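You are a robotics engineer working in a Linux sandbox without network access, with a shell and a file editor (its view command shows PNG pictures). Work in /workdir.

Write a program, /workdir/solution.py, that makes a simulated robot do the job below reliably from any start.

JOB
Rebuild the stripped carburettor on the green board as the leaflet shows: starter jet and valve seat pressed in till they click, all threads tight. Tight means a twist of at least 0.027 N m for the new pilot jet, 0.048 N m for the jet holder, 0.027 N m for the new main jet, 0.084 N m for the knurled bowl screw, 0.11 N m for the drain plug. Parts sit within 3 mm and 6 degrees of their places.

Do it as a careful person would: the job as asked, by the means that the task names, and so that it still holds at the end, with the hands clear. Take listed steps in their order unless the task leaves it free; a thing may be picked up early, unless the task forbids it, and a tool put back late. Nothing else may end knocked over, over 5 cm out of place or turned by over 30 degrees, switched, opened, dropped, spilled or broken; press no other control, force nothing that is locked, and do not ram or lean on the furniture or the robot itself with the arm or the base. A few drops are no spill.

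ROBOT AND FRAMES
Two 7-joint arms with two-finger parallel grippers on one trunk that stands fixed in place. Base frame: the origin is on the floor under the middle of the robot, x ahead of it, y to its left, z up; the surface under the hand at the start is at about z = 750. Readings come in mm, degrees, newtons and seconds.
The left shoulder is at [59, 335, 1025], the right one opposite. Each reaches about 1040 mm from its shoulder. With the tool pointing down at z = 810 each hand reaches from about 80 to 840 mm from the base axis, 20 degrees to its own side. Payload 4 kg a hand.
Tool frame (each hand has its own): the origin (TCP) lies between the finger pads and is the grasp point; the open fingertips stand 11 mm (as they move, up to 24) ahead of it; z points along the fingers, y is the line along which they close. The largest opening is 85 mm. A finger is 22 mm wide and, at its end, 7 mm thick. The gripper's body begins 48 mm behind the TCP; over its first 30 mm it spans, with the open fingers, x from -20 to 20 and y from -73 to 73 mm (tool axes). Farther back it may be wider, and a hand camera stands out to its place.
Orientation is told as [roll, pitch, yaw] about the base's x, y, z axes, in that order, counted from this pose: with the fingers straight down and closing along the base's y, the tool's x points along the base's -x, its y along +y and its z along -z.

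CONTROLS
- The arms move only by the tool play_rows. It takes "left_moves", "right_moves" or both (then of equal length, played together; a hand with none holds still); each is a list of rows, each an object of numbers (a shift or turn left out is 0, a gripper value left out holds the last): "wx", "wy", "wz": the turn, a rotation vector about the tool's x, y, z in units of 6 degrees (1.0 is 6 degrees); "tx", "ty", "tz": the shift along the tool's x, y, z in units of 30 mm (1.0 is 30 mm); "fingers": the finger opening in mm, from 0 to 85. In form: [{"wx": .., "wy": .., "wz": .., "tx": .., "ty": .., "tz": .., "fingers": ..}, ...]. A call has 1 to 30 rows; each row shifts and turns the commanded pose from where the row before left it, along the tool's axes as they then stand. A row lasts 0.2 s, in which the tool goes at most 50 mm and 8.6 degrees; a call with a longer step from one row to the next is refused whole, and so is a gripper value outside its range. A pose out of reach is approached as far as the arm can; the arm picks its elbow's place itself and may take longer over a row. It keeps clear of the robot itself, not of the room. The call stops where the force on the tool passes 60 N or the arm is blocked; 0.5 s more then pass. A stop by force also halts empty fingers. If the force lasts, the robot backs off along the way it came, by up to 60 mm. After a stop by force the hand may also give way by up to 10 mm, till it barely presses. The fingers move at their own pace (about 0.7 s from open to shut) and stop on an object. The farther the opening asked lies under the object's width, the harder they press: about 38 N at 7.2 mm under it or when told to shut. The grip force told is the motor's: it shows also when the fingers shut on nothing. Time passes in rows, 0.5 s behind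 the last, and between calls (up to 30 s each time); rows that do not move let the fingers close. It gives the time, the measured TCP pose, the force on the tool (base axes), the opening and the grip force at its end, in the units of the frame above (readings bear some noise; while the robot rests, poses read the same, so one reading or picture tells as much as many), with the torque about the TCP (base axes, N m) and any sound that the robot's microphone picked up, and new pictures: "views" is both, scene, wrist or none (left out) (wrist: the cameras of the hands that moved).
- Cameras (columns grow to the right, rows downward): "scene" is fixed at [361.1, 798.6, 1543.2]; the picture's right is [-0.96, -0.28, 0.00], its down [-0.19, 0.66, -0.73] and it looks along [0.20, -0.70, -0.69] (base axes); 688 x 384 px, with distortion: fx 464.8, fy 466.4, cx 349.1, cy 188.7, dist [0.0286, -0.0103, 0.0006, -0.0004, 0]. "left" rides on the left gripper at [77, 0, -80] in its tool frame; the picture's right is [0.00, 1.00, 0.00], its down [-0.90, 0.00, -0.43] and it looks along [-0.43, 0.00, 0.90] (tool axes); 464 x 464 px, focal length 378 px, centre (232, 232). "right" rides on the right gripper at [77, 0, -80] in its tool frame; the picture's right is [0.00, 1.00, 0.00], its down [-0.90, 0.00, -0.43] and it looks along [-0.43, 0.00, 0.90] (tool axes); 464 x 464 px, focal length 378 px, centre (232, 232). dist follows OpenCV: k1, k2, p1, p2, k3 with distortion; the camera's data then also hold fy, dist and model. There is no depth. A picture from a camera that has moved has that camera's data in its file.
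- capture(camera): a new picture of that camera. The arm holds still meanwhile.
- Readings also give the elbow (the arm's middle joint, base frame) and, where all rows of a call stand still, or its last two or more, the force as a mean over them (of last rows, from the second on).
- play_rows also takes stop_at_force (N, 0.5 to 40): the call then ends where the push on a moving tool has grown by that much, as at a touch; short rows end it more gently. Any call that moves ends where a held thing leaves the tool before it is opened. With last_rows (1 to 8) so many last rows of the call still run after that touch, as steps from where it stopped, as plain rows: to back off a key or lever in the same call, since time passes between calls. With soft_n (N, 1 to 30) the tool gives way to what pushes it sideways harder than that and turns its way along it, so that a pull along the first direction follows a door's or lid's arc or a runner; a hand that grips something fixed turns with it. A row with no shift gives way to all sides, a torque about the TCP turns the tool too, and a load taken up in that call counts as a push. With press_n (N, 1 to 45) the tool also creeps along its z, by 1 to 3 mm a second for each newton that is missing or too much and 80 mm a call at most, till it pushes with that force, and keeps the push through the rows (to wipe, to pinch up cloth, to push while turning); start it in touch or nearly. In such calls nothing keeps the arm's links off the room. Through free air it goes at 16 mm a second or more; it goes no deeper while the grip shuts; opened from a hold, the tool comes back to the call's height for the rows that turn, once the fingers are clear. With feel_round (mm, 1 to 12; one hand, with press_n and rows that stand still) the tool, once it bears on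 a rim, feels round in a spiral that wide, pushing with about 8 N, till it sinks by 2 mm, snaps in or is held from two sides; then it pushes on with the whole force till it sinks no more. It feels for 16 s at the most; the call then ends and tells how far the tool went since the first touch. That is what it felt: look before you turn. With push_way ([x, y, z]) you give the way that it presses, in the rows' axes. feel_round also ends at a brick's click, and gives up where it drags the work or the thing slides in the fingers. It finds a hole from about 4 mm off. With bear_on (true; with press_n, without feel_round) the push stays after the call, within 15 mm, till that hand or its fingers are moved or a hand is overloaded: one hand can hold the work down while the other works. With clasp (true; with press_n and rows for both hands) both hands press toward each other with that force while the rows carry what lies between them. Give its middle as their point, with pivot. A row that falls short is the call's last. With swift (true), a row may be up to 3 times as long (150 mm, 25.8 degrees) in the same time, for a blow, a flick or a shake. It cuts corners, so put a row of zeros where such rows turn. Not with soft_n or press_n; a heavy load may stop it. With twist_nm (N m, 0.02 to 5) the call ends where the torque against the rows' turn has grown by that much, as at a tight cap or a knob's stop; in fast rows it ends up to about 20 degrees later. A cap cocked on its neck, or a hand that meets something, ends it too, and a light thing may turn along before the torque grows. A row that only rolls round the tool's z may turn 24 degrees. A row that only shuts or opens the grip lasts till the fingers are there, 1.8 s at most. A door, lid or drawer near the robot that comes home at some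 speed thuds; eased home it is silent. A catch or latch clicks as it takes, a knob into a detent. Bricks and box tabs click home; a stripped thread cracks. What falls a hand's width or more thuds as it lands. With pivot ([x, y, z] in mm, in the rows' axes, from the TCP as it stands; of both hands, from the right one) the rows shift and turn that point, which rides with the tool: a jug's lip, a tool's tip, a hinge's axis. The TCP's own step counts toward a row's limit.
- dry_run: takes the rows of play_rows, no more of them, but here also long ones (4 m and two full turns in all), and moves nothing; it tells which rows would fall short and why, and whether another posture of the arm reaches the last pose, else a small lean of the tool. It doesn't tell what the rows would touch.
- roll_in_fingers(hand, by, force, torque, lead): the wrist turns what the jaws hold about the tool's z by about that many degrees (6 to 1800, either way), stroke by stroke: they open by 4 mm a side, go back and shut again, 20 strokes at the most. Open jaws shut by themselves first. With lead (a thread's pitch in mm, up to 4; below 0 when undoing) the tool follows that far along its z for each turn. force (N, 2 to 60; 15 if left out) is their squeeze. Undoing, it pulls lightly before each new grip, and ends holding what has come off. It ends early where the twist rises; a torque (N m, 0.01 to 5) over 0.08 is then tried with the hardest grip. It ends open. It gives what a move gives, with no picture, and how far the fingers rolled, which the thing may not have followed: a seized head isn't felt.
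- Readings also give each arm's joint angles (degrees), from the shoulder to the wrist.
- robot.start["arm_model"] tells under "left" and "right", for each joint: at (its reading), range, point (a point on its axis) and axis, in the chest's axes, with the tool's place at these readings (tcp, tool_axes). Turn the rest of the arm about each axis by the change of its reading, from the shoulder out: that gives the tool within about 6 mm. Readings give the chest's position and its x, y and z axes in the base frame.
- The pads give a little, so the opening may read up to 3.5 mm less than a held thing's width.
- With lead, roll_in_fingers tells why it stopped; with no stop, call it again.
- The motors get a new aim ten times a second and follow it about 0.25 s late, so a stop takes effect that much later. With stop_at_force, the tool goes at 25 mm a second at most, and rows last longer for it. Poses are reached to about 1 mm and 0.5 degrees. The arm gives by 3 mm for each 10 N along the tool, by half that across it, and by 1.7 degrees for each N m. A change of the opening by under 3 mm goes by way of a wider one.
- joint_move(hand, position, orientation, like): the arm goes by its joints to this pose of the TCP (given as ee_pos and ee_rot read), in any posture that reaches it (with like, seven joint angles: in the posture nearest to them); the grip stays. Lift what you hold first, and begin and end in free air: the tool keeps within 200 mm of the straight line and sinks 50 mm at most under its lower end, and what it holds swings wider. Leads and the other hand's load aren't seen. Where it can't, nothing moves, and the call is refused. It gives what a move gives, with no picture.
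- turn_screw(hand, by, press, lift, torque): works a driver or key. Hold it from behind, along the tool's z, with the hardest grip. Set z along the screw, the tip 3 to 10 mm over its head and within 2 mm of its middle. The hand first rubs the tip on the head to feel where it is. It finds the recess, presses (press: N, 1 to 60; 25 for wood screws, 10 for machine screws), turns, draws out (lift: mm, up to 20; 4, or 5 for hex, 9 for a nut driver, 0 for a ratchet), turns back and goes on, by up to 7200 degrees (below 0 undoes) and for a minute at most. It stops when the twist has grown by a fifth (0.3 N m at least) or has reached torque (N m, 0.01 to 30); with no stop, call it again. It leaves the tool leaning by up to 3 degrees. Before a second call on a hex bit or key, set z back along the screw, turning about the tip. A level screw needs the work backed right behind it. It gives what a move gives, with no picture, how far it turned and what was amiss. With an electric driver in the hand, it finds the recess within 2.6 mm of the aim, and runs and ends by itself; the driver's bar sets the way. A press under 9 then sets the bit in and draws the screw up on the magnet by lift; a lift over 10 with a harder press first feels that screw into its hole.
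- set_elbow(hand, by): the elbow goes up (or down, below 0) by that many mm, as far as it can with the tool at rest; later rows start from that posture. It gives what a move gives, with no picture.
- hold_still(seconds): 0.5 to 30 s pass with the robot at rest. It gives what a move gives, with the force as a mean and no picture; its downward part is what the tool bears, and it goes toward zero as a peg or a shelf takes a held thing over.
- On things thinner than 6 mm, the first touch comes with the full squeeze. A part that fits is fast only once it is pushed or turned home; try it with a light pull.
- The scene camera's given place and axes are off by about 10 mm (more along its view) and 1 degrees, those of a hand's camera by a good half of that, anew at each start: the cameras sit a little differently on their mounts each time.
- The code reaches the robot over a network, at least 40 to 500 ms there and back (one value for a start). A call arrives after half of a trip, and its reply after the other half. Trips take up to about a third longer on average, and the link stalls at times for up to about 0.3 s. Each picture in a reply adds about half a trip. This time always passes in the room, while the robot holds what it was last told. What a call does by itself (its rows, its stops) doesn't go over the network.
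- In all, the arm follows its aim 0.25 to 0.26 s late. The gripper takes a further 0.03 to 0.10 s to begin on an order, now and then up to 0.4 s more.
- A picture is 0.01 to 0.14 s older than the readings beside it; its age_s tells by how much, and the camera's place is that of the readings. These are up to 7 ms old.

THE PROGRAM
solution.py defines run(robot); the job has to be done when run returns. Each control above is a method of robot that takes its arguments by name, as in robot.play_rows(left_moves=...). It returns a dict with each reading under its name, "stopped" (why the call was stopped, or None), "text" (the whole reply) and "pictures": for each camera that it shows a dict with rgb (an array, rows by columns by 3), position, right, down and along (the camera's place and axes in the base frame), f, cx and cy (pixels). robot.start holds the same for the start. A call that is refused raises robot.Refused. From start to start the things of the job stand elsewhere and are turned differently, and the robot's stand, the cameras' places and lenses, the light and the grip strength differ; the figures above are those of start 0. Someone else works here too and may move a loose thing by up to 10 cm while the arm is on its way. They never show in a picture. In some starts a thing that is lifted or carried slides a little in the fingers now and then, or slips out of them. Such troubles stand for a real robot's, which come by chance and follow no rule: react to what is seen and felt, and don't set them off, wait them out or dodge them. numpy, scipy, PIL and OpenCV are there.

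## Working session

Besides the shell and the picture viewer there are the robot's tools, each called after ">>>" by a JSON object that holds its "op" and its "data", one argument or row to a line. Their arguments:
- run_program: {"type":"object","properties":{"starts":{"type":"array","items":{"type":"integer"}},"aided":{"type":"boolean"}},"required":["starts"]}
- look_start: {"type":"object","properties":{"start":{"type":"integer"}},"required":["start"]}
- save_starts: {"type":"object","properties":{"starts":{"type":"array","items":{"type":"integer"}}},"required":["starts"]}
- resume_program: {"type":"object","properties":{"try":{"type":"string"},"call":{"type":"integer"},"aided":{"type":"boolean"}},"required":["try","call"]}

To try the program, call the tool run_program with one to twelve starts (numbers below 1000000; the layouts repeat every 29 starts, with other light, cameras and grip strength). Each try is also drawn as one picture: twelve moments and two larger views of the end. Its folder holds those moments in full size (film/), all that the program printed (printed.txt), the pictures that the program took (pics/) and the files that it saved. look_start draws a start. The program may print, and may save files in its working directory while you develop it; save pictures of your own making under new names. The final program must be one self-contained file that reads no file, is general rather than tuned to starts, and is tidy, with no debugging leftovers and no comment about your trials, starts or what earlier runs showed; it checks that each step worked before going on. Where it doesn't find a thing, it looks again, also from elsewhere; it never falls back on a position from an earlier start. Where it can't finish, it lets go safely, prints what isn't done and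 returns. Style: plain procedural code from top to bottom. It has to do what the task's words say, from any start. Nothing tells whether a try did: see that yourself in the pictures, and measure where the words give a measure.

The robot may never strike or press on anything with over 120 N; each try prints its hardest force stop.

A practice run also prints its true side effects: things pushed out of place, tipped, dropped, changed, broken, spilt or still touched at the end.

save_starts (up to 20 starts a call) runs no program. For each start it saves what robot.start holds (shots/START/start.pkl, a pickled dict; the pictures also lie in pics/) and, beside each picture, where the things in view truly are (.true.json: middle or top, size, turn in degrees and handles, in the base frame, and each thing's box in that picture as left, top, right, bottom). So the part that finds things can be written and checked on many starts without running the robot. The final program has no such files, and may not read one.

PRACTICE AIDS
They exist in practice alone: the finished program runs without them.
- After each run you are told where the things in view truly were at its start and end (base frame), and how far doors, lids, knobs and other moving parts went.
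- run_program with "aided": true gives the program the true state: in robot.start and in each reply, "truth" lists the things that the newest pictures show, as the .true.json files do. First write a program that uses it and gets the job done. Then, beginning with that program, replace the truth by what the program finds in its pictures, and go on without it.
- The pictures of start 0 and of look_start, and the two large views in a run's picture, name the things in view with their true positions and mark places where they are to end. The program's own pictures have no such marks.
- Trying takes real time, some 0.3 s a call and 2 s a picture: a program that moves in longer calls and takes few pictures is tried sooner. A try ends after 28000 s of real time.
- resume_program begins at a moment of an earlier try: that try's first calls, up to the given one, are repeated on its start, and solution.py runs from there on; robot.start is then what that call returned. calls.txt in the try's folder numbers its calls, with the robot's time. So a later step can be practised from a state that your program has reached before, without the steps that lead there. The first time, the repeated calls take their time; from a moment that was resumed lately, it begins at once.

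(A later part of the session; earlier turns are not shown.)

```bash
cd /workdir; cat src/25_models.py src/30_vision.py src/40_world.py
```

```text
# ---------------------------------------------------------------- the carburettor and its parts
# The body's frame lies under its stand, x toward the intake. A part's frame lies at its foot.

DECK = 103.2
BARREL_Z = 76.5


def boss(x, y, diameter, bottom, top, bore):
    return joined(prism(ring(diameter, x, y), bottom, top), mark(ring(bore, x, y), top, spacing=1.5))


def tube(diameter, x0, x1):
    return placed(prism(ring(diameter), x0, x1, 3.0), shifted(Z_TO_X, BARREL_Z * Z))


STAND = box(-60, 60, -55, 55, 0, 11.5, 6)
BODY = joined(
    boss(5, 0, 15, DECK, DECK + 16, 7.4), boss(-15, 0, 14, DECK, DECK + 10, 8.8),
    boss(22, 0, 9, DECK, DECK + 8, 5), boss(-22, -19, 9, DECK, DECK + 8, 5),
    *[boss(s * 46.3, 0, 10.2, 95, DECK + 1.7, 5) for s in (-1, 1)],
    *[box(-8, 26, s * 14.2, s * 17.9, DECK, DECK + 5) for s in (-1, 1)],
    *[box(-33.7, -24.6, s * 7.5, s * 10.5, DECK, DECK + 32) for s in (-1, 1)],
    mark(rectangle(-34.6, 34.6, -23.6, 23.6, 4), DECK + 5, spacing=3),
    prism(rectangle(-42.1, 42.1, -31, 31, 9), DECK - 6, DECK, 3.0),
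    tube(33.3, 53.3, 67.3), tube(40.4, 50.3, 53.3), tube(44.7, -54.2, -40), STAND,
    unlined(tube(34, -40, 50)), unlined(prism(ring(46), 10, 70)))

SHAPES = {
    "starter jet": turned_part((ring(4), 6.5), (ring(6), 21), bore=2.3),
    "pilot jet": turned_part((ring(4), 6.6), (ring(7.2), 15.4)),
    "valve seat": turned_part((ring(7.8), 5), (ring(11), 14), bore=6.8),
    "jet holder": turned_part((ring(5.8), 7), (hexagon(10), 19), bore=4.5),
    "main jet": turned_part((ring(3.9), 5), (hexagon(8), 12), bore=2),
    "float needle": turned_part((ring(3.5), 3), (ring(4.9), 14), (ring(2.4), 16)),
    "jet baffle": turned_part((ring(17.4), 13), bore=12.5),
    "drain plug": turned_part((ring(9), 7), (ring(16.3), 8.5), (hexagon(13.7), 18)),
    **dict.fromkeys(("first screw", "second screw"), turned_part((ring(4.3), 11), (ring(3.8), 48), (ring(12.7), 59))),
    "copper washer": turned_part((ring(17), 2), bore=10.8),
    "twin float": joined(
        *[rounded_box(-11, 30.7, s * 10, s * 22.5, 0, 21.2, 4) for s in (-1, 1)],
        box(-15.85, -7.7, -16.2, 16.2, 21.6, 22.4, 1.0), box(-30.5, -15.85, -6.6, 6.6, 21.6, 22.4, 1.0),
        placed(prism(ring(2.8, sides=12), -12.1, 12.1, 1.0, False), frame((-28.9, 0, 23.4), turn(90 * X)))),
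    "gasket": joined(
        mark(rectangle(-41, 41, -29.75, 29.75, 8), 2), mark(rectangle(-37, 37, -26, 26, 4), 2),
        blocks(*[(-37, 37, s * 26, s * 29.75, 0, 2) for s in (-1, 1)], (37, 41, -26, 26, 0, 2), (-41, -37, -26, 26, 0, 2))),
    "float bowl": joined(
        prism(rectangle(-40.2, 40.2, -29.2, 29.2, 7.75), 0, 36.3, 3), boss(0, 0, 23.1, 39, 46.4, 19.4),
        mark(rectangle(-37.65, 37.65, -26.65, 26.65, 6), 39, spacing=3), blocks((-36, 36, -25, 25, 36, 39)),
        *[boss(s * 46.5, 0, 10, 0, 38, 5.5) for s in (-1, 1)]),
    "intake collar": joined(prism(ring(49.5, sides=36), -7, 7), mark(ring(37, sides=36), 7),
                            mark(ring(37, sides=36), -7, -Z)),
}

# The board's frame lies in the middle of its top, x away from the robot.
SLAB = box(-125, 125, -300, 300, -12, 0, 6)
RACKS = joined(
    box(-70.3, -49.7, 101, 263.5, 0, 7, 4), box(10, 30.2, 191.2, 263.5, 0, 6, 4), box(75.2, 95.2, -281, -208.2, 0, 48, 4),
    box(3, 27, -281.8, -254, 0, 8, 4), box(2, 28, -226, -218, 0, 9, 4),
    blocks((-55, -47, -261, -228, 0, 4), (-93, -85, -261, -228, 0, 4), (38, 93, -104, -98.5, 0, 9), (38, 93, -181.5, -175.5, 0, 9)))
BOARD = joined(SLAB, RACKS)
SURROUNDINGS = joined(
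    blocks((-174, 600, -1200, 1200, -60, -12), (142, 600, -420, 160, -12, 35), (55, 400, -1000, -425, -12, 150)),
    unlined(placed(prism(np.array([(140, -12), (340, -12), (340, 262)]), -590, -150, 500), frame(rotation=turn(90 * X)))))
LYING = turn(-90 * Y)
RACKED = {
    "gasket": frame((65, -140, 9), turn(90 * Z)), "copper washer": frame((15, -222, 9)),
    "first screw": frame((85, -222, 2)), "second screw": frame((85, -267, 2)),
    "intake collar": frame((-69, -245, 25), turn(90 * Z) @ LYING)}
RACK_SPREAD = [2, 2, 0.3, 0.5, 0.5, 3]
SYMMETRY = {"jet holder": 60, "main jet": 60, "drain plug": 60, "twin float": 360, "float bowl": 180, "gasket": 180}
LARGE = ("float bowl", "twin float")
BRASS = ("starter jet", "pilot jet", "valve seat", "jet holder", "main jet")
THIN = {"gasket": mark(rectangle(-39, 39, -27.9, 27.9, 6), 2), "copper washer": mark(ring(14), 2)}  # with their middle lines
SCREWS = ("first screw", "second screw")
COLLAR = "intake collar"
# How a loose part stands out in the survey: at which heights, how wide, how far off its middle, among how many spots.
SIGHTING = {"float bowl": ((34, 40, 46), 18, 12, 14), "twin float": ((8, 14, 20), 40, 30, 14),
            **dict.fromkeys(("jet baffle", "drain plug"), ((8, 13, 18), 22, 8, 35)),
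            **dict.fromkeys(BRASS, ((4, 8, 12), 10, 5, 30)),
            **dict.fromkeys(SCREWS, ((4, 8, 12), 10, 30, 30)),
            "float needle": ((4, 8, 12), 10, 4, 100), "copper washer": ((1,), 20, 8, 35),
            "gasket": ((1,), 12, 50, 30), COLLAR: ((8, 14, 20), 40, 30, 14)}

# In the leaflet's order. The part's axis in the body's frame, then the height of its foot over the deck (for the collar:
# along the intake): where it first meets something, from where on it is in, how far the fingers take it, and when home.
PLACES = {
    "starter jet": ((-22, -19), 8, 5, 1.8, 1.8),
    "pilot jet": ((22, 0), 8, 9.4, 7, 2.8),
    "valve seat": ((-15, 0), 10, 8.6, 7.2, 5.3),
    "jet holder": ((5, 0), 16, 15.2, 13, 8.3),
    "main jet": ((5, 0), 28, 29.5, 27, 22.9),
    "float needle": ((-15, 0), 19.3, 16, 16.3, 10.1),
    "jet baffle": ((5, 0), 35, 20, 17.5, 16.2),
    "twin float": ((-1.1, 0), 27, 8.5, 5.9, 5.9),
    "gasket": ((0, 0), 35, 3.9, 3, 0),
    "float bowl": ((0, 0), 36, 4.7, 2.5, 2.5),
    "first screw": ((46.4, 0), 41, 36, 29, -4.4),
    "second screw": ((-46.4, 0), 41, 36, 29, -4.4),
    "copper washer": ((0, 0), 50.5, 52.5, 50, 47.5),
    "drain plug": ((0, 0), 49.5, 49.2, 47, 42.8),
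    COLLAR: ((0, 0), 74.3, 66, 59.8, 60.2)}
# The width between the fingers, the fingertips' place in the part's frame, and how far the fingers keep to one side.
GRIPS = {
    "starter jet": (6, 12 * Z, 6), "pilot jet": (7.2, 8.5 * Z, 6), "valve seat": (11, 9.5 * Z, 6),
    "jet holder": (10, 14 * Z, 0), "main jet": (8, 6.3 * Z, 0), "float needle": (4.9, 9 * Z, 2.2),
    "jet baffle": (17.4, 6 * Z, 0), "twin float": (45, 8 * X + 8 * Z, 0), "gasket": (59.5, -2.5 * Z, 0),
    "float bowl": (58.4, 20 * Z, 0), **dict.fromkeys(SCREWS, (12.7, 50 * Z, 0)), "copper washer": (17, -1.3 * Z, 0),
    "drain plug": (13.7, 10.5 * Z, 0), COLLAR: (49.5, 0 * Z, 0)}
PRESSED = ("starter jet", "valve seat")
# The pitch, the degrees from the first thread to the seat, and the twist to tighten with.
THREADS = {"pilot jet": (0.7, 2200, 0.05), "jet holder": (0.75, 2160, 0.09), "main jet": (0.7, 2170, 0.075),
           **dict.fromkeys(SCREWS, (0.7, 2235, 0.115)), "drain plug": (1.0, 1800, 0.16)}


# ---------------------------------------------------------------- pictures and edge fitting

def look(hand):
    return make_view(call("capture", camera=hand)["pictures"][hand], hand, tool(hand), opening(hand))


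def make_view(picture, hand, measured, gap):
    """A hand's picture. The hand's pose comes from the camera's, less its steady offsets from the tool's reading."""
    nominal = frame(CAMERA_PLACE, Rotation.from_matrix(CAMERA_AXES).as_matrix())
    axes = Rotation.from_matrix(np.c_[picture["right"], picture["down"], picture["along"]]).as_matrix()
    hand_pose = frame(picture["position"], axes) @ inverse(nominal)
    state["offsets"][hand].append(np.c_[hand_pose[:3, :3], np.eye(3), hand_pose[:3, 3] - measured[:3, 3]])
    terms, offsets = np.hsplit(np.vstack(state["offsets"][hand]), [6])
    steady = np.linalg.solve(terms.T @ terms + np.diag([0.01] * 3 + [0.1, 0.1, 2]), terms.T @ offsets[:, 0])
    hand_pose = shifted(hand_pose, -terms[-3:] @ steady)
    rgb = picture["rgb"].astype(np.float32) / 255
    return {"hand": hand, "gap": gap, "nominal": hand_pose @ nominal, "tool": hand_pose, "f": picture["f"],
            "centre": np.array([picture["cx"], picture["cy"]]) - 0.5, "rgb": rgb,
            "smooth": cv2.GaussianBlur(np.sqrt(rgb), (0, 0), 0.6),
            "gripper": solids_at(blocks(*finger_blocks(gap)), hand_pose)}


def camera(view, mount=None):
    mount = state["mount"][view["hand"]] if mount is None else mount
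    if view.get("mount") is not mount:
        view.update(mount=mount, eye=view["nominal"] @ frame(mount[:3], turn(mount[3:])))
    return view["eye"]


def project(view, points, eye=None):
    eye = camera(view) if eye is None else eye
    local = (np.asarray(points, float) - eye[:3, 3]) @ eye[:3, :3]
    return view["centre"] + view["f"] * local[..., :2] / np.maximum(local[..., 2:], 1.0)


def sight(view, pixels):
    """The eye and the directions in which it sees these pixels."""
    eye, flat = camera(view), (np.asarray(pixels, float) - view["centre"]) / view["f"]
    return eye[:3, 3], np.concatenate([flat, np.ones_like(flat[..., :1])], -1) @ eye[:3, :3].T


def on_level(view, pixels, z):
    eye, rays = sight(view, pixels)
    return eye + rays * (z - eye[2]) / rays[..., 2:]


def in_picture(view, pixels, margin=3):
    return ((pixels > margin) & (pixels < np.array(view["rgb"].shape[1::-1]) - 1 - margin)).all(-1)


def sample(image, pixels):
    pixels = pixels.astype(np.float32)
    return cv2.remap(image, pixels[..., 0], pixels[..., 1], cv2.INTER_CUBIC, borderMode=cv2.BORDER_REPLICATE)


def shown_edges(view, shape, pose, others=(), most=1200):
    """The shape's edge points that this view should show, in the shape's frame."""
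    eye = camera(view)[:3, 3]
    local_eye, edges = apply(inverse(pose), eye), shape["edges"]
    toward = local_eye - edges[:, :3]
    first, second = (toward * edges[:, 6:9]).sum(1) > 0, (toward * edges[:, 9:12]).sum(1) > 0
    edges = edges[(first != second) | (first & second & (edges[:, 12] > 0))]
    every = len(edges) // most + 1
    edges = edges[::every] * ([1] * 13 + [every])
    edges = edges[~hidden(edges[:, :3], local_eye, shape["solids"])]
    points = apply(pose, edges[:, :3])
    blocked = hidden(points, eye, others) | hidden(points, eye, view["gripper"] if shape["solids"] else (), 0.3)
    return edges[~blocked & in_picture(view, project(view, points))]


def find_edges(view, edges, pose, reach):
    """Search across each projected edge for a step in colour: its place, normal and strength."""
    pixels = project(view, apply(pose, edges[:, :3]))
    along = project(view, apply(pose, edges[:, :3] + 0.1 * edges[:, 3:6])) - pixels
    normals = along[:, ::-1] * [1, -1] / (np.linalg.norm(along, axis=1, keepdims=True) + 1e-9)
    offsets = np.arange(-reach - 1, reach + 1.01, 0.25)
    profile = sample(view["smooth"], pixels[:, None] + offsets[:, None] * normals[:, None])
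    slope, offsets = np.linalg.norm(profile[:, 4:] - profile[:, :-4], axis=2), offsets[3:-3]
    before, here, after = slope[:, :-2], slope[:, 1:-1], slope[:, 2:]
    merit = ((here >= before) & (here > after)) * np.sqrt(here) * np.exp(-0.5 * (offsets / reach) ** 2)
    best = np.arange(len(edges)), merit.argmax(1)
    bend = np.minimum(before[best] - 2 * here[best] + after[best], -1e-6)
    offset = offsets[best[1]] + np.clip(0.125 * (before[best] - after[best]) / bend, -0.25, 0.25)
    strength = np.clip(here[best] / 0.06 - 0.15, 0, 1) * (merit[best] > 0)
    return pixels + offset[:, None] * normals, normals, strength


def fit_edges(sights, guess, spread, reaches, others=()):
    """Adjust parameters till the shapes' edges lie on those in the pictures.

    sights(parameters) lists (view, camera pose, shape, shape's pose); spread says how far each parameter
    may be off. Returns the parameters and the share of the edges' length that was matched.
    """
    guess, spread = np.array(guess, float), np.array(spread, float)
    values = guess.copy()
    for reach in reaches:
        found = []
        for view, eye, shape, pose in sights(values):
            view = dict(view, mount=state["mount"][view["hand"]], eye=eye)
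            edges = shown_edges(view, shape, pose, others)
            found.append((edges, *find_edges(view, edges, pose, reach)) if len(edges) else None)
        if not any(found):
            return values, 0.0

        def misses(parameters):
            return np.concatenate([((project(view, apply(pose, f[0][:, :3]), eye) - f[1]) * f[2]).sum(1)
                                   for (view, eye, _, pose), f in zip(sights(parameters), found) if f])

        length = np.concatenate([f[0][:, 13] for f in found if f])
        strength = np.concatenate([f[3] for f in found if f])
        miss = misses(values)
        slopes = np.array([(misses(values + change) - miss) / 0.01 for change in 0.01 * np.eye(len(values))]).T
        change = np.zeros(len(values))
        for _ in range(4):
            weights = np.sqrt(length) * strength / (1 + ((miss + slopes @ change) / (reach / 3)) ** 2)
            change = np.linalg.solve(slopes.T * weights @ slopes + np.diag(spread ** -2),
                                     (guess - values) * spread ** -2 - slopes.T @ (weights * miss))
        values, miss = values + change, miss + slopes @ change
    return values, float((length * strength * np.exp(-(miss / 0.9) ** 2)).sum() / length.sum())


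def nudged(pose, change):
    return frame(pose[:3, 3] + change[:3], turn(change[3:6]) @ pose[:3, :3])


def fit_pose(views, shape, pose, spread, reaches=(5, 3, 2, 1.5), others=()):
    """Refine a shape's pose; spread is how far it may be off along and about the base's axes."""
    def sights(change):
        moved = nudged(pose, change)
        return [(view, eye, shape, moved) for view, eye in zip(views, eyes)]

    eyes = [camera(view) for view in views]
    change, match = fit_edges(sights, np.zeros(6), spread, reaches, others)
    return nudged(pose, change), match


def finger_sights(view, mount, gap):
    """The pale strips on the fingers' flanks, whose place on the hand is known."""
    return [(view, camera(view, mount), FINGER_STRIP,
             view["tool"] @ frame((11.0, s * (gap / 2 + 4.27), fingertip(gap) - 2.8))) for s in (-1, 1)]


def mount_from_fingers(views):
    """How the camera sits on its mount, from the strips on the fingers: a wide search, then a fit."""
    across, deep = np.arange(-16, 16.1, 1.0), np.arange(-22, 22.1, 2.0)
    shifts = np.stack(np.meshgrid(across, across, deep), -1).reshape(-1, 3)
    edges = FINGER_STRIP["edges"][::3]
    outward = 1.2 * np.cross(edges[:, 3:6], edges[:, 6:9])
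    score = np.zeros(len(shifts))
    for view in views:
        grey = view["smooth"].mean(2)
        for _, eye, _, pose in finger_sights(view, np.zeros(6), view["gap"]):
            inner, outer = (sample(grey, project(view, apply(pose, edges[:, :3] + s * outward)
                                                 - (shifts @ eye[:3, :3].T)[:, None], eye)) for s in (-1, 1))
            score += np.clip(inner - outer, -0.08, 0.08).sum(1)

    def sights(values):
        return [s for view, slack in zip(views, values[6:]) for s in finger_sights(view, values[:6], view["gap"] + slack)]

    guess = np.r_[shifts[score.argmax()], np.zeros(3 + len(views))]
    values, match = fit_edges(sights, guess, [3] * 3 + [0.6] * 3 + [0.25] * len(views), (7, 5, 3, 2, 1.5, 1.5))
    return values[:6], match


def edge_field(view, blur):
    """At each pixel the direction of the edge there, as a doubled angle, and how clear it is."""
    if ("field", blur) not in view:
        image = cv2.GaussianBlur(view["smooth"], (0, 0), 0.1 + blur / 3)
        du, dv = (cv2.Scharr(image, -1, *order) / 32 for order in ((1, 0), (0, 1)))
        field = np.dstack([(du * du - dv * dv).sum(2), 2 * (du * dv).sum(2)])
        field /= (du * du + dv * dv).sum(2, keepdims=True) + 0.025 ** 2
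        view["field", blur] = cv2.GaussianBlur(field, (0, 0), blur)
    return view["field", blur]


def slide_pose(views, shape, pose, radius, step, blur, others=(), most=120):
    """Slide the pose level to where the shape's edges agree best with the pictures. Returns it and its merit."""
    span = np.arange(-(radius // step), radius // step + 1) * step
    shifts = np.stack(np.meshgrid(span, span, [0]), -1).reshape(-1, 3)
    shifts = shifts[np.linalg.norm(shifts, axis=1) <= radius]
    total, weight = np.zeros(len(shifts)), 0.0
    for view in views:
        edges, eye = shown_edges(view, shape, pose, others, most), camera(view)
        if len(edges):
            points = apply(pose, edges[:, :3])
            du, dv = (project(view, apply(pose, edges[:, :3] + edges[:, 3:6] * edges[:, 13:])) - project(view, points)).T
            length = np.hypot(du, dv) + 1e-9
            x, y, z = (np.float32((points - eye[:3, 3]) @ axis) + np.float32(shifts @ axis)[:, None] for axis in eye[:3, :3].T)
            u, v = (np.float32(view["f"]) * a / z + np.float32(c) for a, c in zip((x, y), view["centre"]))
            field = cv2.remap(edge_field(view, blur), u, v, cv2.INTER_LINEAR).reshape(len(shifts), -1)
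            total += field @ np.float32(np.c_[dv * dv - du * du, -2 * du * dv] / length[:, None]).ravel()
            weight += length.sum()
    return shifted(pose, shifts[total.argmax()]), float(total.max() / (weight + 10))


# ---------------------------------------------------------------- room for the gripper

def gripper_blocks(gap):
    """The whole hand in the tool frame: fingers, body, wrist, camera and its housing."""
    return finger_blocks(gap) + [(-20, 20, -73, 73, -78, -48), (-46, 46, -46, 46, -300, -78),
                                 (60, 100, -20, 20, -112, -70), (0, 78, -46, 46, -190, -150)]


def separation(solid, others):
    """How far a convex solid stands from the nearest of the others, at the least; below 0 they overlap."""
    def beyond(a, b):
        return ((b["corners"] @ a["planes"][:, :3].T).min(0) - a["planes"][:, 3]).max()

    return min((max(beyond(solid, other), beyond(other, solid)) for other in others), default=np.inf)


def clearance(pose, gap, solids):
    """How far the hand stands from the nearest of the solids, at the least."""
    corners = np.array([block_solid(*block)["corners"] for block in gripper_blocks(gap)])
    low, high, placed_corners = corners.min(1), corners.max(1), apply(pose, corners)
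    to_tool, least = inverse(pose), np.inf
    for solid in solids:
        local = apply(to_tool, solid["corners"])
        apart = np.maximum(local.min(0) - high, low - local.max(0)).max(1)
        if apart.min() < least:
            planes = solid["planes"]
            apart = np.maximum(apart, ((placed_corners @ planes[:, :3].T).min(1) - planes[:, 3]).max(1))
            least = min(least, apart.min())
    return float(least)


def aimed(hand, point, yaw, distance, lean=0.0):
    """The tool pose from which the hand's camera looks at the point."""
    axes = pointing_down(yaw, lean)
    return leaned(hand, frame(point - axes @ (CAMERA_PLACE + distance * CAMERA_AXES[:, 2]), axes), point)
```

```bash
cd /workdir; cat src/50_search.py
```

```text
# ---------------------------------------------------------------- finding the board and the things on it

def green(rgb):
    red, strength, blue = np.moveaxis(rgb + 0.015, -1, 0)
    return (strength > 1.15 * red) & (strength > 0.98 * blue)


def board_from_colour(views):
    """The place where a rectangle of the board's size covers the most green."""
    points = []
    for view in views:
        pixels = np.argwhere(ndimage.binary_opening(green(view["rgb"]), iterations=2))[::3, ::-1]
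        points.append(on_level(view, pixels, BOARD_Z))
    points, best = np.vstack(points), (0, None)
    for yaw in np.arange(-20, 20.1, 1.0):
        local = points @ turn(yaw * Z)
        covered, xs, ys = np.histogram2d(local[:, 0], local[:, 1], [np.arange(100, 1100, 4), np.arange(-800, 800, 4)])
        share = cv2.blur((covered > 0).astype(np.float32), (149, 61)) + cv2.blur((covered > 0).astype(np.float32), (153, 65))
        i, j = np.unravel_index(share.argmax(), share.shape)
        if share[i, j] > best[0]:
            best = share[i, j], frame(turn(yaw * Z) @ [xs[i] + 2, ys[j] + 2, BOARD_Z], turn(yaw * Z))
    return best[1]


def fit_board(views, board):
    """The board's pose and, along with it, finer values for how both cameras sit on their mounts."""
    def sights(values):
        pose, mounts = nudged(board, np.r_[values[:2], 0, 0, 0, values[2]]), dict(zip(HANDS, values[3:].reshape(2, 6)))
        return ([(view, camera(view, mounts[view["hand"]]), BOARD, pose) for view in views]
                + [s for hand, pair in state["calibration"].items() for view in pair for s in finger_sights(view, mounts[hand], view["gap"])])

    guess = np.r_[0, 0, 0, state["mount"]["left"], state["mount"]["right"]]
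    values, match = fit_edges(sights, guess, [5, 5, 2] + ([0.3] * 3 + [0.15] * 3) * 2, (9, 5, 3, 2, 1.5))
    state["mount"] = dict(zip(HANDS, values[3:].reshape(2, 6)))
    return nudged(board, np.r_[values[:2], 0, 0, 0, values[2]]), match


def outline_mask(view, solids, grow=0):
    """The pixels that the solids cover."""
    mask, eye = np.zeros(view["rgb"].shape[:2], np.uint8), camera(view)
    for solid in solids:
        if ((solid["corners"] - eye[:3, 3]) @ eye[:3, 2]).min() > 5:
            corners = np.round(8 * project(view, solid["corners"], eye)).astype(np.int32)
            cv2.fillConvexPoly(mask, cv2.convexHull(corners), 1, shift=3)
    return cv2.dilate(mask, np.ones((2 * grow + 1,) * 2, np.uint8)) > 0


def on_board(points, margin=0.0):
    local = apply(inverse(state["board"]), points)
    return (abs(local[..., :2]) <= np.array([125, 300]) - margin).all(-1)


def grounded(points):
    """The points, put down on the board or on the bench beside it."""
    points = np.array(points, float)
    points[..., 2] = np.where(on_board(points), BOARD_Z, BENCH_Z)
    return points


def ground_grid(step):
    xs, ys = np.meshgrid(np.arange(-172, 150, step), np.arange(-430, 450, step), indexing="ij")
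    return grounded(apply(state["board"], np.stack([xs, ys, 0 * xs], -1)))


def gathered(views, images, points, solids=()):
    """What each view's image shows at the points; NaN where it is hidden or outside."""
    layers = []
    for view, image in zip(views, images):
        image = np.where(outline_mask(view, view["gripper"], 6) | outline_mask(view, solids, 2), np.nan, image)
        pixels = project(view, points).astype(np.float32)
        layers.append(cv2.remap(image.astype(np.float32), pixels, None, cv2.INTER_LINEAR, borderValue=np.nan))
    return np.array(layers)


def standing_out(view):
    """How much each pixel differs from its surroundings."""
    around = cv2.medianBlur(np.uint8(255 * view["smooth"]), 31) / 255
    difference = view["smooth"] - around
    hue = difference - difference.mean(2, keepdims=True)
    return abs(difference.mean(2)) + 3 * np.linalg.norm(hue, axis=2)


def peaks(views, heights, size, solids):
    """Places where the views agree that something of about this size stands out at one of the heights, best first."""
    grid = ground_grid(1.5)
    for view in views:
        if "standing out" not in view:
            view["standing out"] = np.sqrt(np.minimum(standing_out(view), 0.25))
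    maps = []
    for height in heights:
        layers = gathered(views, [view["standing out"] for view in views], grid + height * Z, solids)
        count = np.isfinite(layers).sum(0)
        agreed = ((np.nansum(layers, 0) + 0.05) / (count + 0.5)) ** 2
        agreed = cv2.GaussianBlur(agreed.astype(np.float32), (0, 0), size / 1.5 / 5)
        sides = [np.roll(agreed, np.round(size / 1.5 * np.array([np.cos(a), np.sin(a)])).astype(int), (0, 1))
                 for a in np.arange(12) * np.pi / 6]
        maps.append(agreed - np.max([np.minimum(a, b) for a, b in zip(sides, sides[6:])], 0))
    score, level = np.max(maps, 0), np.argmax(maps, 0)
    tops = np.argwhere((score == ndimage.maximum_filter(score, int(size))) & (score > 0.01))
    return [(grid[i, j] + heights[level[i, j]] * Z, score[i, j]) for i, j in sorted(tops, key=lambda top: -score[tuple(top)])]


@cache
def corners_of(name):
    return np.vstack([solid["corners"] for solid in SHAPES[name]["solids"]])


@cache
def middle_of(name):
    return (corners_of(name).min(0) + corners_of(name).max(0)) / 2


@cache
def size_of(name):
    return float(np.linalg.norm(corners_of(name) - middle_of(name), axis=1).max())


def centre(name, pose):
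    return apply(pose, middle_of(name))


def resting(name, rotation, spot, floor):
    """The part's pose when it rests on this floor with its middle over the spot."""
    position = spot - rotation @ middle_of(name)
    return frame([*position[:2], floor - (corners_of(name) @ rotation[2]).min()], rotation)


@cache
def lying(name):
    """The rotation with which the part comes to rest on its side."""
    corners = corners_of(name) - middle_of(name)
    return max((turn(angle * X) for angle in range(78, 103)), key=lambda rotation: (corners @ rotation[2]).min())


def floors_near(spot, slack, solids):
    """The heights of what lies under and around the spot: the bench, the board or the tops of solids."""
    points = grounded([spot + [x, y, 0] for x, y in product(np.linspace(-slack, slack, 5), repeat=2)])
    for solid in near_line(solids, spot, spot - 50 * Z, 1.5 * slack):
        top = solid["corners"][:, 2].max()
        over = (np.c_[points[:, :2], np.tile([top - 0.5, -1], (len(points), 1))] @ solid["planes"].T).max(1) < 0
        points[over & (points[:, 2] < top) & (top < spot[2] + 2), 2] = top
    return [floor for floor in set(points[:, 2].round(1)) if floor > spot[2] - 65]


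def ways_to_rest(name, spot, toppled, solids):
    """Poses that the part may have near this spot, each with how far it may be off."""
    slack = size_of(name)
    floors = floors_near(spot, slack / 2 + 2, solids)
    spins = [turn(spin * Z) for spin in np.arange(0, SYMMETRY.get(name, 1), 15 if slack > 20 else 20)]
    if not toppled and name not in SCREWS:
        return [(resting(name, spin, spot, floor), [2, 2, 0.2, 0.01, 0.01, 10 if name in SYMMETRY else 0.01])
                for floor in floors for spin in spins]
    beyond = abs(apply(inverse(state["board"]), spot)[:2]) - [125, 300]
    edge_way, flat = state["board"][:3, 1 - beyond.argmax()], []
    askew = [(turn(tilt * edge_way) @ spin, BENCH_Z) for tilt in (-22, -11, 11, 22) for spin in spins
             if abs(beyond.max()) < slack + 8 and BENCH_Z > spot[2] - 65]
    if name in LARGE or name in THIN:
        askew += [(spin, floor + 3) for spin in spins for floor in floors]
    else:
        flat += [spin @ turn(180 * X) for spin in spins if name in (*BRASS, "drain plug")]
        flat += [turn(spin * Z) @ lying(name) for spin in range(0, 360, 20)]
    return ([(resting(name, rotation, spot, floor), [2, 2, 1.5, 6, 6, 10]) for rotation, floor in askew]
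            + [(resting(name, rotation, spot, floor), [2, 2, 0.15, 1.5, 1.5, 10]) for rotation in flat for floor in floors])


def showing(views, spot, others, most=4):
    """The views that show this spot best."""
    clear = [view for view in views if in_picture(view, project(view, spot), 12)
             and not hidden(spot[None] + 1.5 * Z, camera(view)[:3, 3], view["gripper"] + others, 2).any()]
    return sorted(clear, key=lambda view: np.linalg.norm(project(view, spot) - view["centre"]))[:most]


def colour_at(views, points):
    return np.mean([sample(view["rgb"], project(view, points)[None])[0] for view in views], (0, 1))


def brassy(views, spot):
    red, _, blue = colour_at(views, spot + np.array(list(product((-1.5, 0, 1.5), repeat=3)))) + 0.02
    return (red - blue) / (red + blue) > 0.1


def colour_merit(views, name, pose, others):
    """The jets and the seat are of brass, the washer is red and the gasket green; the needle is grey, with a red tip."""
    if name in THIN:
        lines = [(view, apply(pose, shown_edges(view, THIN[name], pose, others + view["gripper"])[:, :3])) for view in views]
        rgb = np.vstack([[[0, 0, 0]]] + [sample(view["rgb"], project(view, line)[None])[0] for view, line in lines if len(line)])
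        return float(np.mean(green(rgb) if name == "gasket" else rgb[:, 0] > 1.25 * rgb[:, 1]) - 1) / 2
    if name in BRASS:
        return 0.0 if brassy(views, centre(name, pose)) else -0.2
    if name != "float needle":
        return 0.0
    redness = []
    for view in views:
        toward = unit(apply(inverse(pose), camera(view)[:3, 3]) * [1, 1, 0])
        facing = np.array([turn(angle * Z) @ toward for angle in (-40, 0, 40)])
        tip, stem = (np.sqrt(abs(colour_at([view], apply(pose, radius * facing + z * Z)))) for radius, z in ((1.75, 1.3), (2.45, 9)))
        redness.append((tip[0] - tip[1]) / (tip[0] + tip[1] + 0.1) - (stem[0] - stem[1]) / (stem[0] + stem[1] + 0.1))
    return float(np.clip(np.mean(redness), -0.1, 0.1))


def refine(views, name, pose, spread, others):
    """Fit a part that is within a few mm of this pose. Returns a merit between 0 and 1, and its pose."""
    reaches = (8, 5, 3, 2, 1.5) if size_of(name) > 20 else (3, 2, 1.5)
    pose, match = fit_pose(views, SHAPES[name], pose, spread, reaches, others)
    agreement = slide_pose(views, SHAPES[name], pose, 0, 1, 0.8, others, 400)[1]
    return (match + agreement) / 2 + colour_merit(views, name, pose, others), pose


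def recognise(views, name, spots, radius, toppled, others):
    """Guesses at the part's pose near these spots, at most one for each."""
    step, blur = (3.0, 2.5) if size_of(name) > 20 else (1.0, 0.8)
    tries = []
    for spot in spots:
        near = showing(views, spot, others)
        slid = [(*slide_pose(near, SHAPES[name], pose, radius, step, blur, (), 80), spread)
                for pose, spread in ways_to_rest(name, spot, toppled, others) if near]
        tries += [(near, sorted(slid, key=lambda t: -t[1]))] if slid else []
    guesses = []
    for near, slid in sorted(tries, key=lambda t: -t[1][0][1])[:60 if name == "float needle" else 6]:
        best = slid[:1 if len(spots) > 30 else 4]
        merit, pose = max((refine(near, name, pose, spread, others) for pose, _, spread in best), key=lambda fit: fit[0])
        merit -= 0.0 if not toppled else 0.03 if pose[2, 2] > 0.8 else 0.04 if name in BRASS else 0.1
        merit -= 0.15 * sum(np.linalg.norm(centre(name, pose) - spot) < 5 for spot in state["empty"])
        if merit > 0.26 and len(showing(views, centre(name, pose), others)) >= min(2, len(views)):
            guesses.append({"name": name, "pose": pose, "merit": merit})
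    return guesses


def same_place(guess, other):
    way = centre(guess["name"], guess["pose"]) - centre(other["name"], other["pose"])
    return np.linalg.norm(way[:2]) < max(size_of(guess["name"]), size_of(other["name"])) / 2 + 2


def likeliest(guesses):
    """One guess for each part, the best ones first, and no two in one place."""
    chosen = {}
    for guess in sorted(guesses, key=lambda guess: -guess["merit"]):
        if guess["name"] not in chosen and not any(same_place(guess, other) for other in chosen.values()):
            chosen[guess["name"]] = guess
    return chosen


def search(views, names, others, level=0.0, around=None):
    """Add guesses at where these parts are: standing, and toppled if that fits poorly. The level counts from the ground."""
    spots, hiding = {}, [solid for solid in others if not level or solid["corners"][:, 2].max() > BOARD_Z + level + 35]
    for toppled, name in product((False, True), names):
        chosen = likeliest(state["guesses"])
        if name not in chosen or chosen[name]["merit"] < 0.52:
            heights, size, radius, count = SIGHTING[name]
            if size not in spots:
                spots[size] = [spot for spot, _ in peaks(views, np.add(heights, level), size, hiding)
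                               if around is None or np.linalg.norm((spot - around)[:2]) < (70 if level > 60 else 150)]
            sure = [solid for guess in chosen.values() if guess["merit"] > 0.52
                    for solid in solids_at(SHAPES[guess["name"]], guess["pose"])]
            free = [spot for spot in spots[size][:count] if not near_line(sure, spot, spot, -2)
                    and (near := showing(views, spot, others)) and (name not in BRASS or brassy(near, spot))]
            state["guesses"] += recognise(views, name, free, radius + 2 * toppled, toppled, others)


def body_from_survey(views, shape):
    """The body's stand lies in a large patch of the board that no view shows green."""
    grid = ground_grid(2.0)
    seen_green = np.nansum(gathered(views, [green(view["rgb"]) for view in views], grid + 8 * Z), 0) > 0.5
    covered = ndimage.binary_closing(~seen_green & on_board(grid, 3), iterations=2)
    patches, count = ndimage.label(ndimage.binary_opening(covered, np.hypot(*np.ogrid[-12:13, -12:13]) <= 12))
    tries = []
    for patch in range(1, count + 1):
        place = grid[patches == patch].mean(0)
        near = showing(views, place + DECK * Z, [], 5)
        tries += [(*slide_pose(near, shape, frame(place, turn(yaw * Z)), 44, 3, 3.0), near) for yaw in range(0, 360, 6)]
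    fits = [fit_pose(near, shape, pose, [4, 4, 0.1, 0.01, 0.01, 4], (9, 6, 4, 2, 1.5))
            for pose, _, near in sorted(tries, key=lambda t: -t[1])[:4]]
    return max(fits, key=lambda fit: fit[1], default=(None, 0.0))
```

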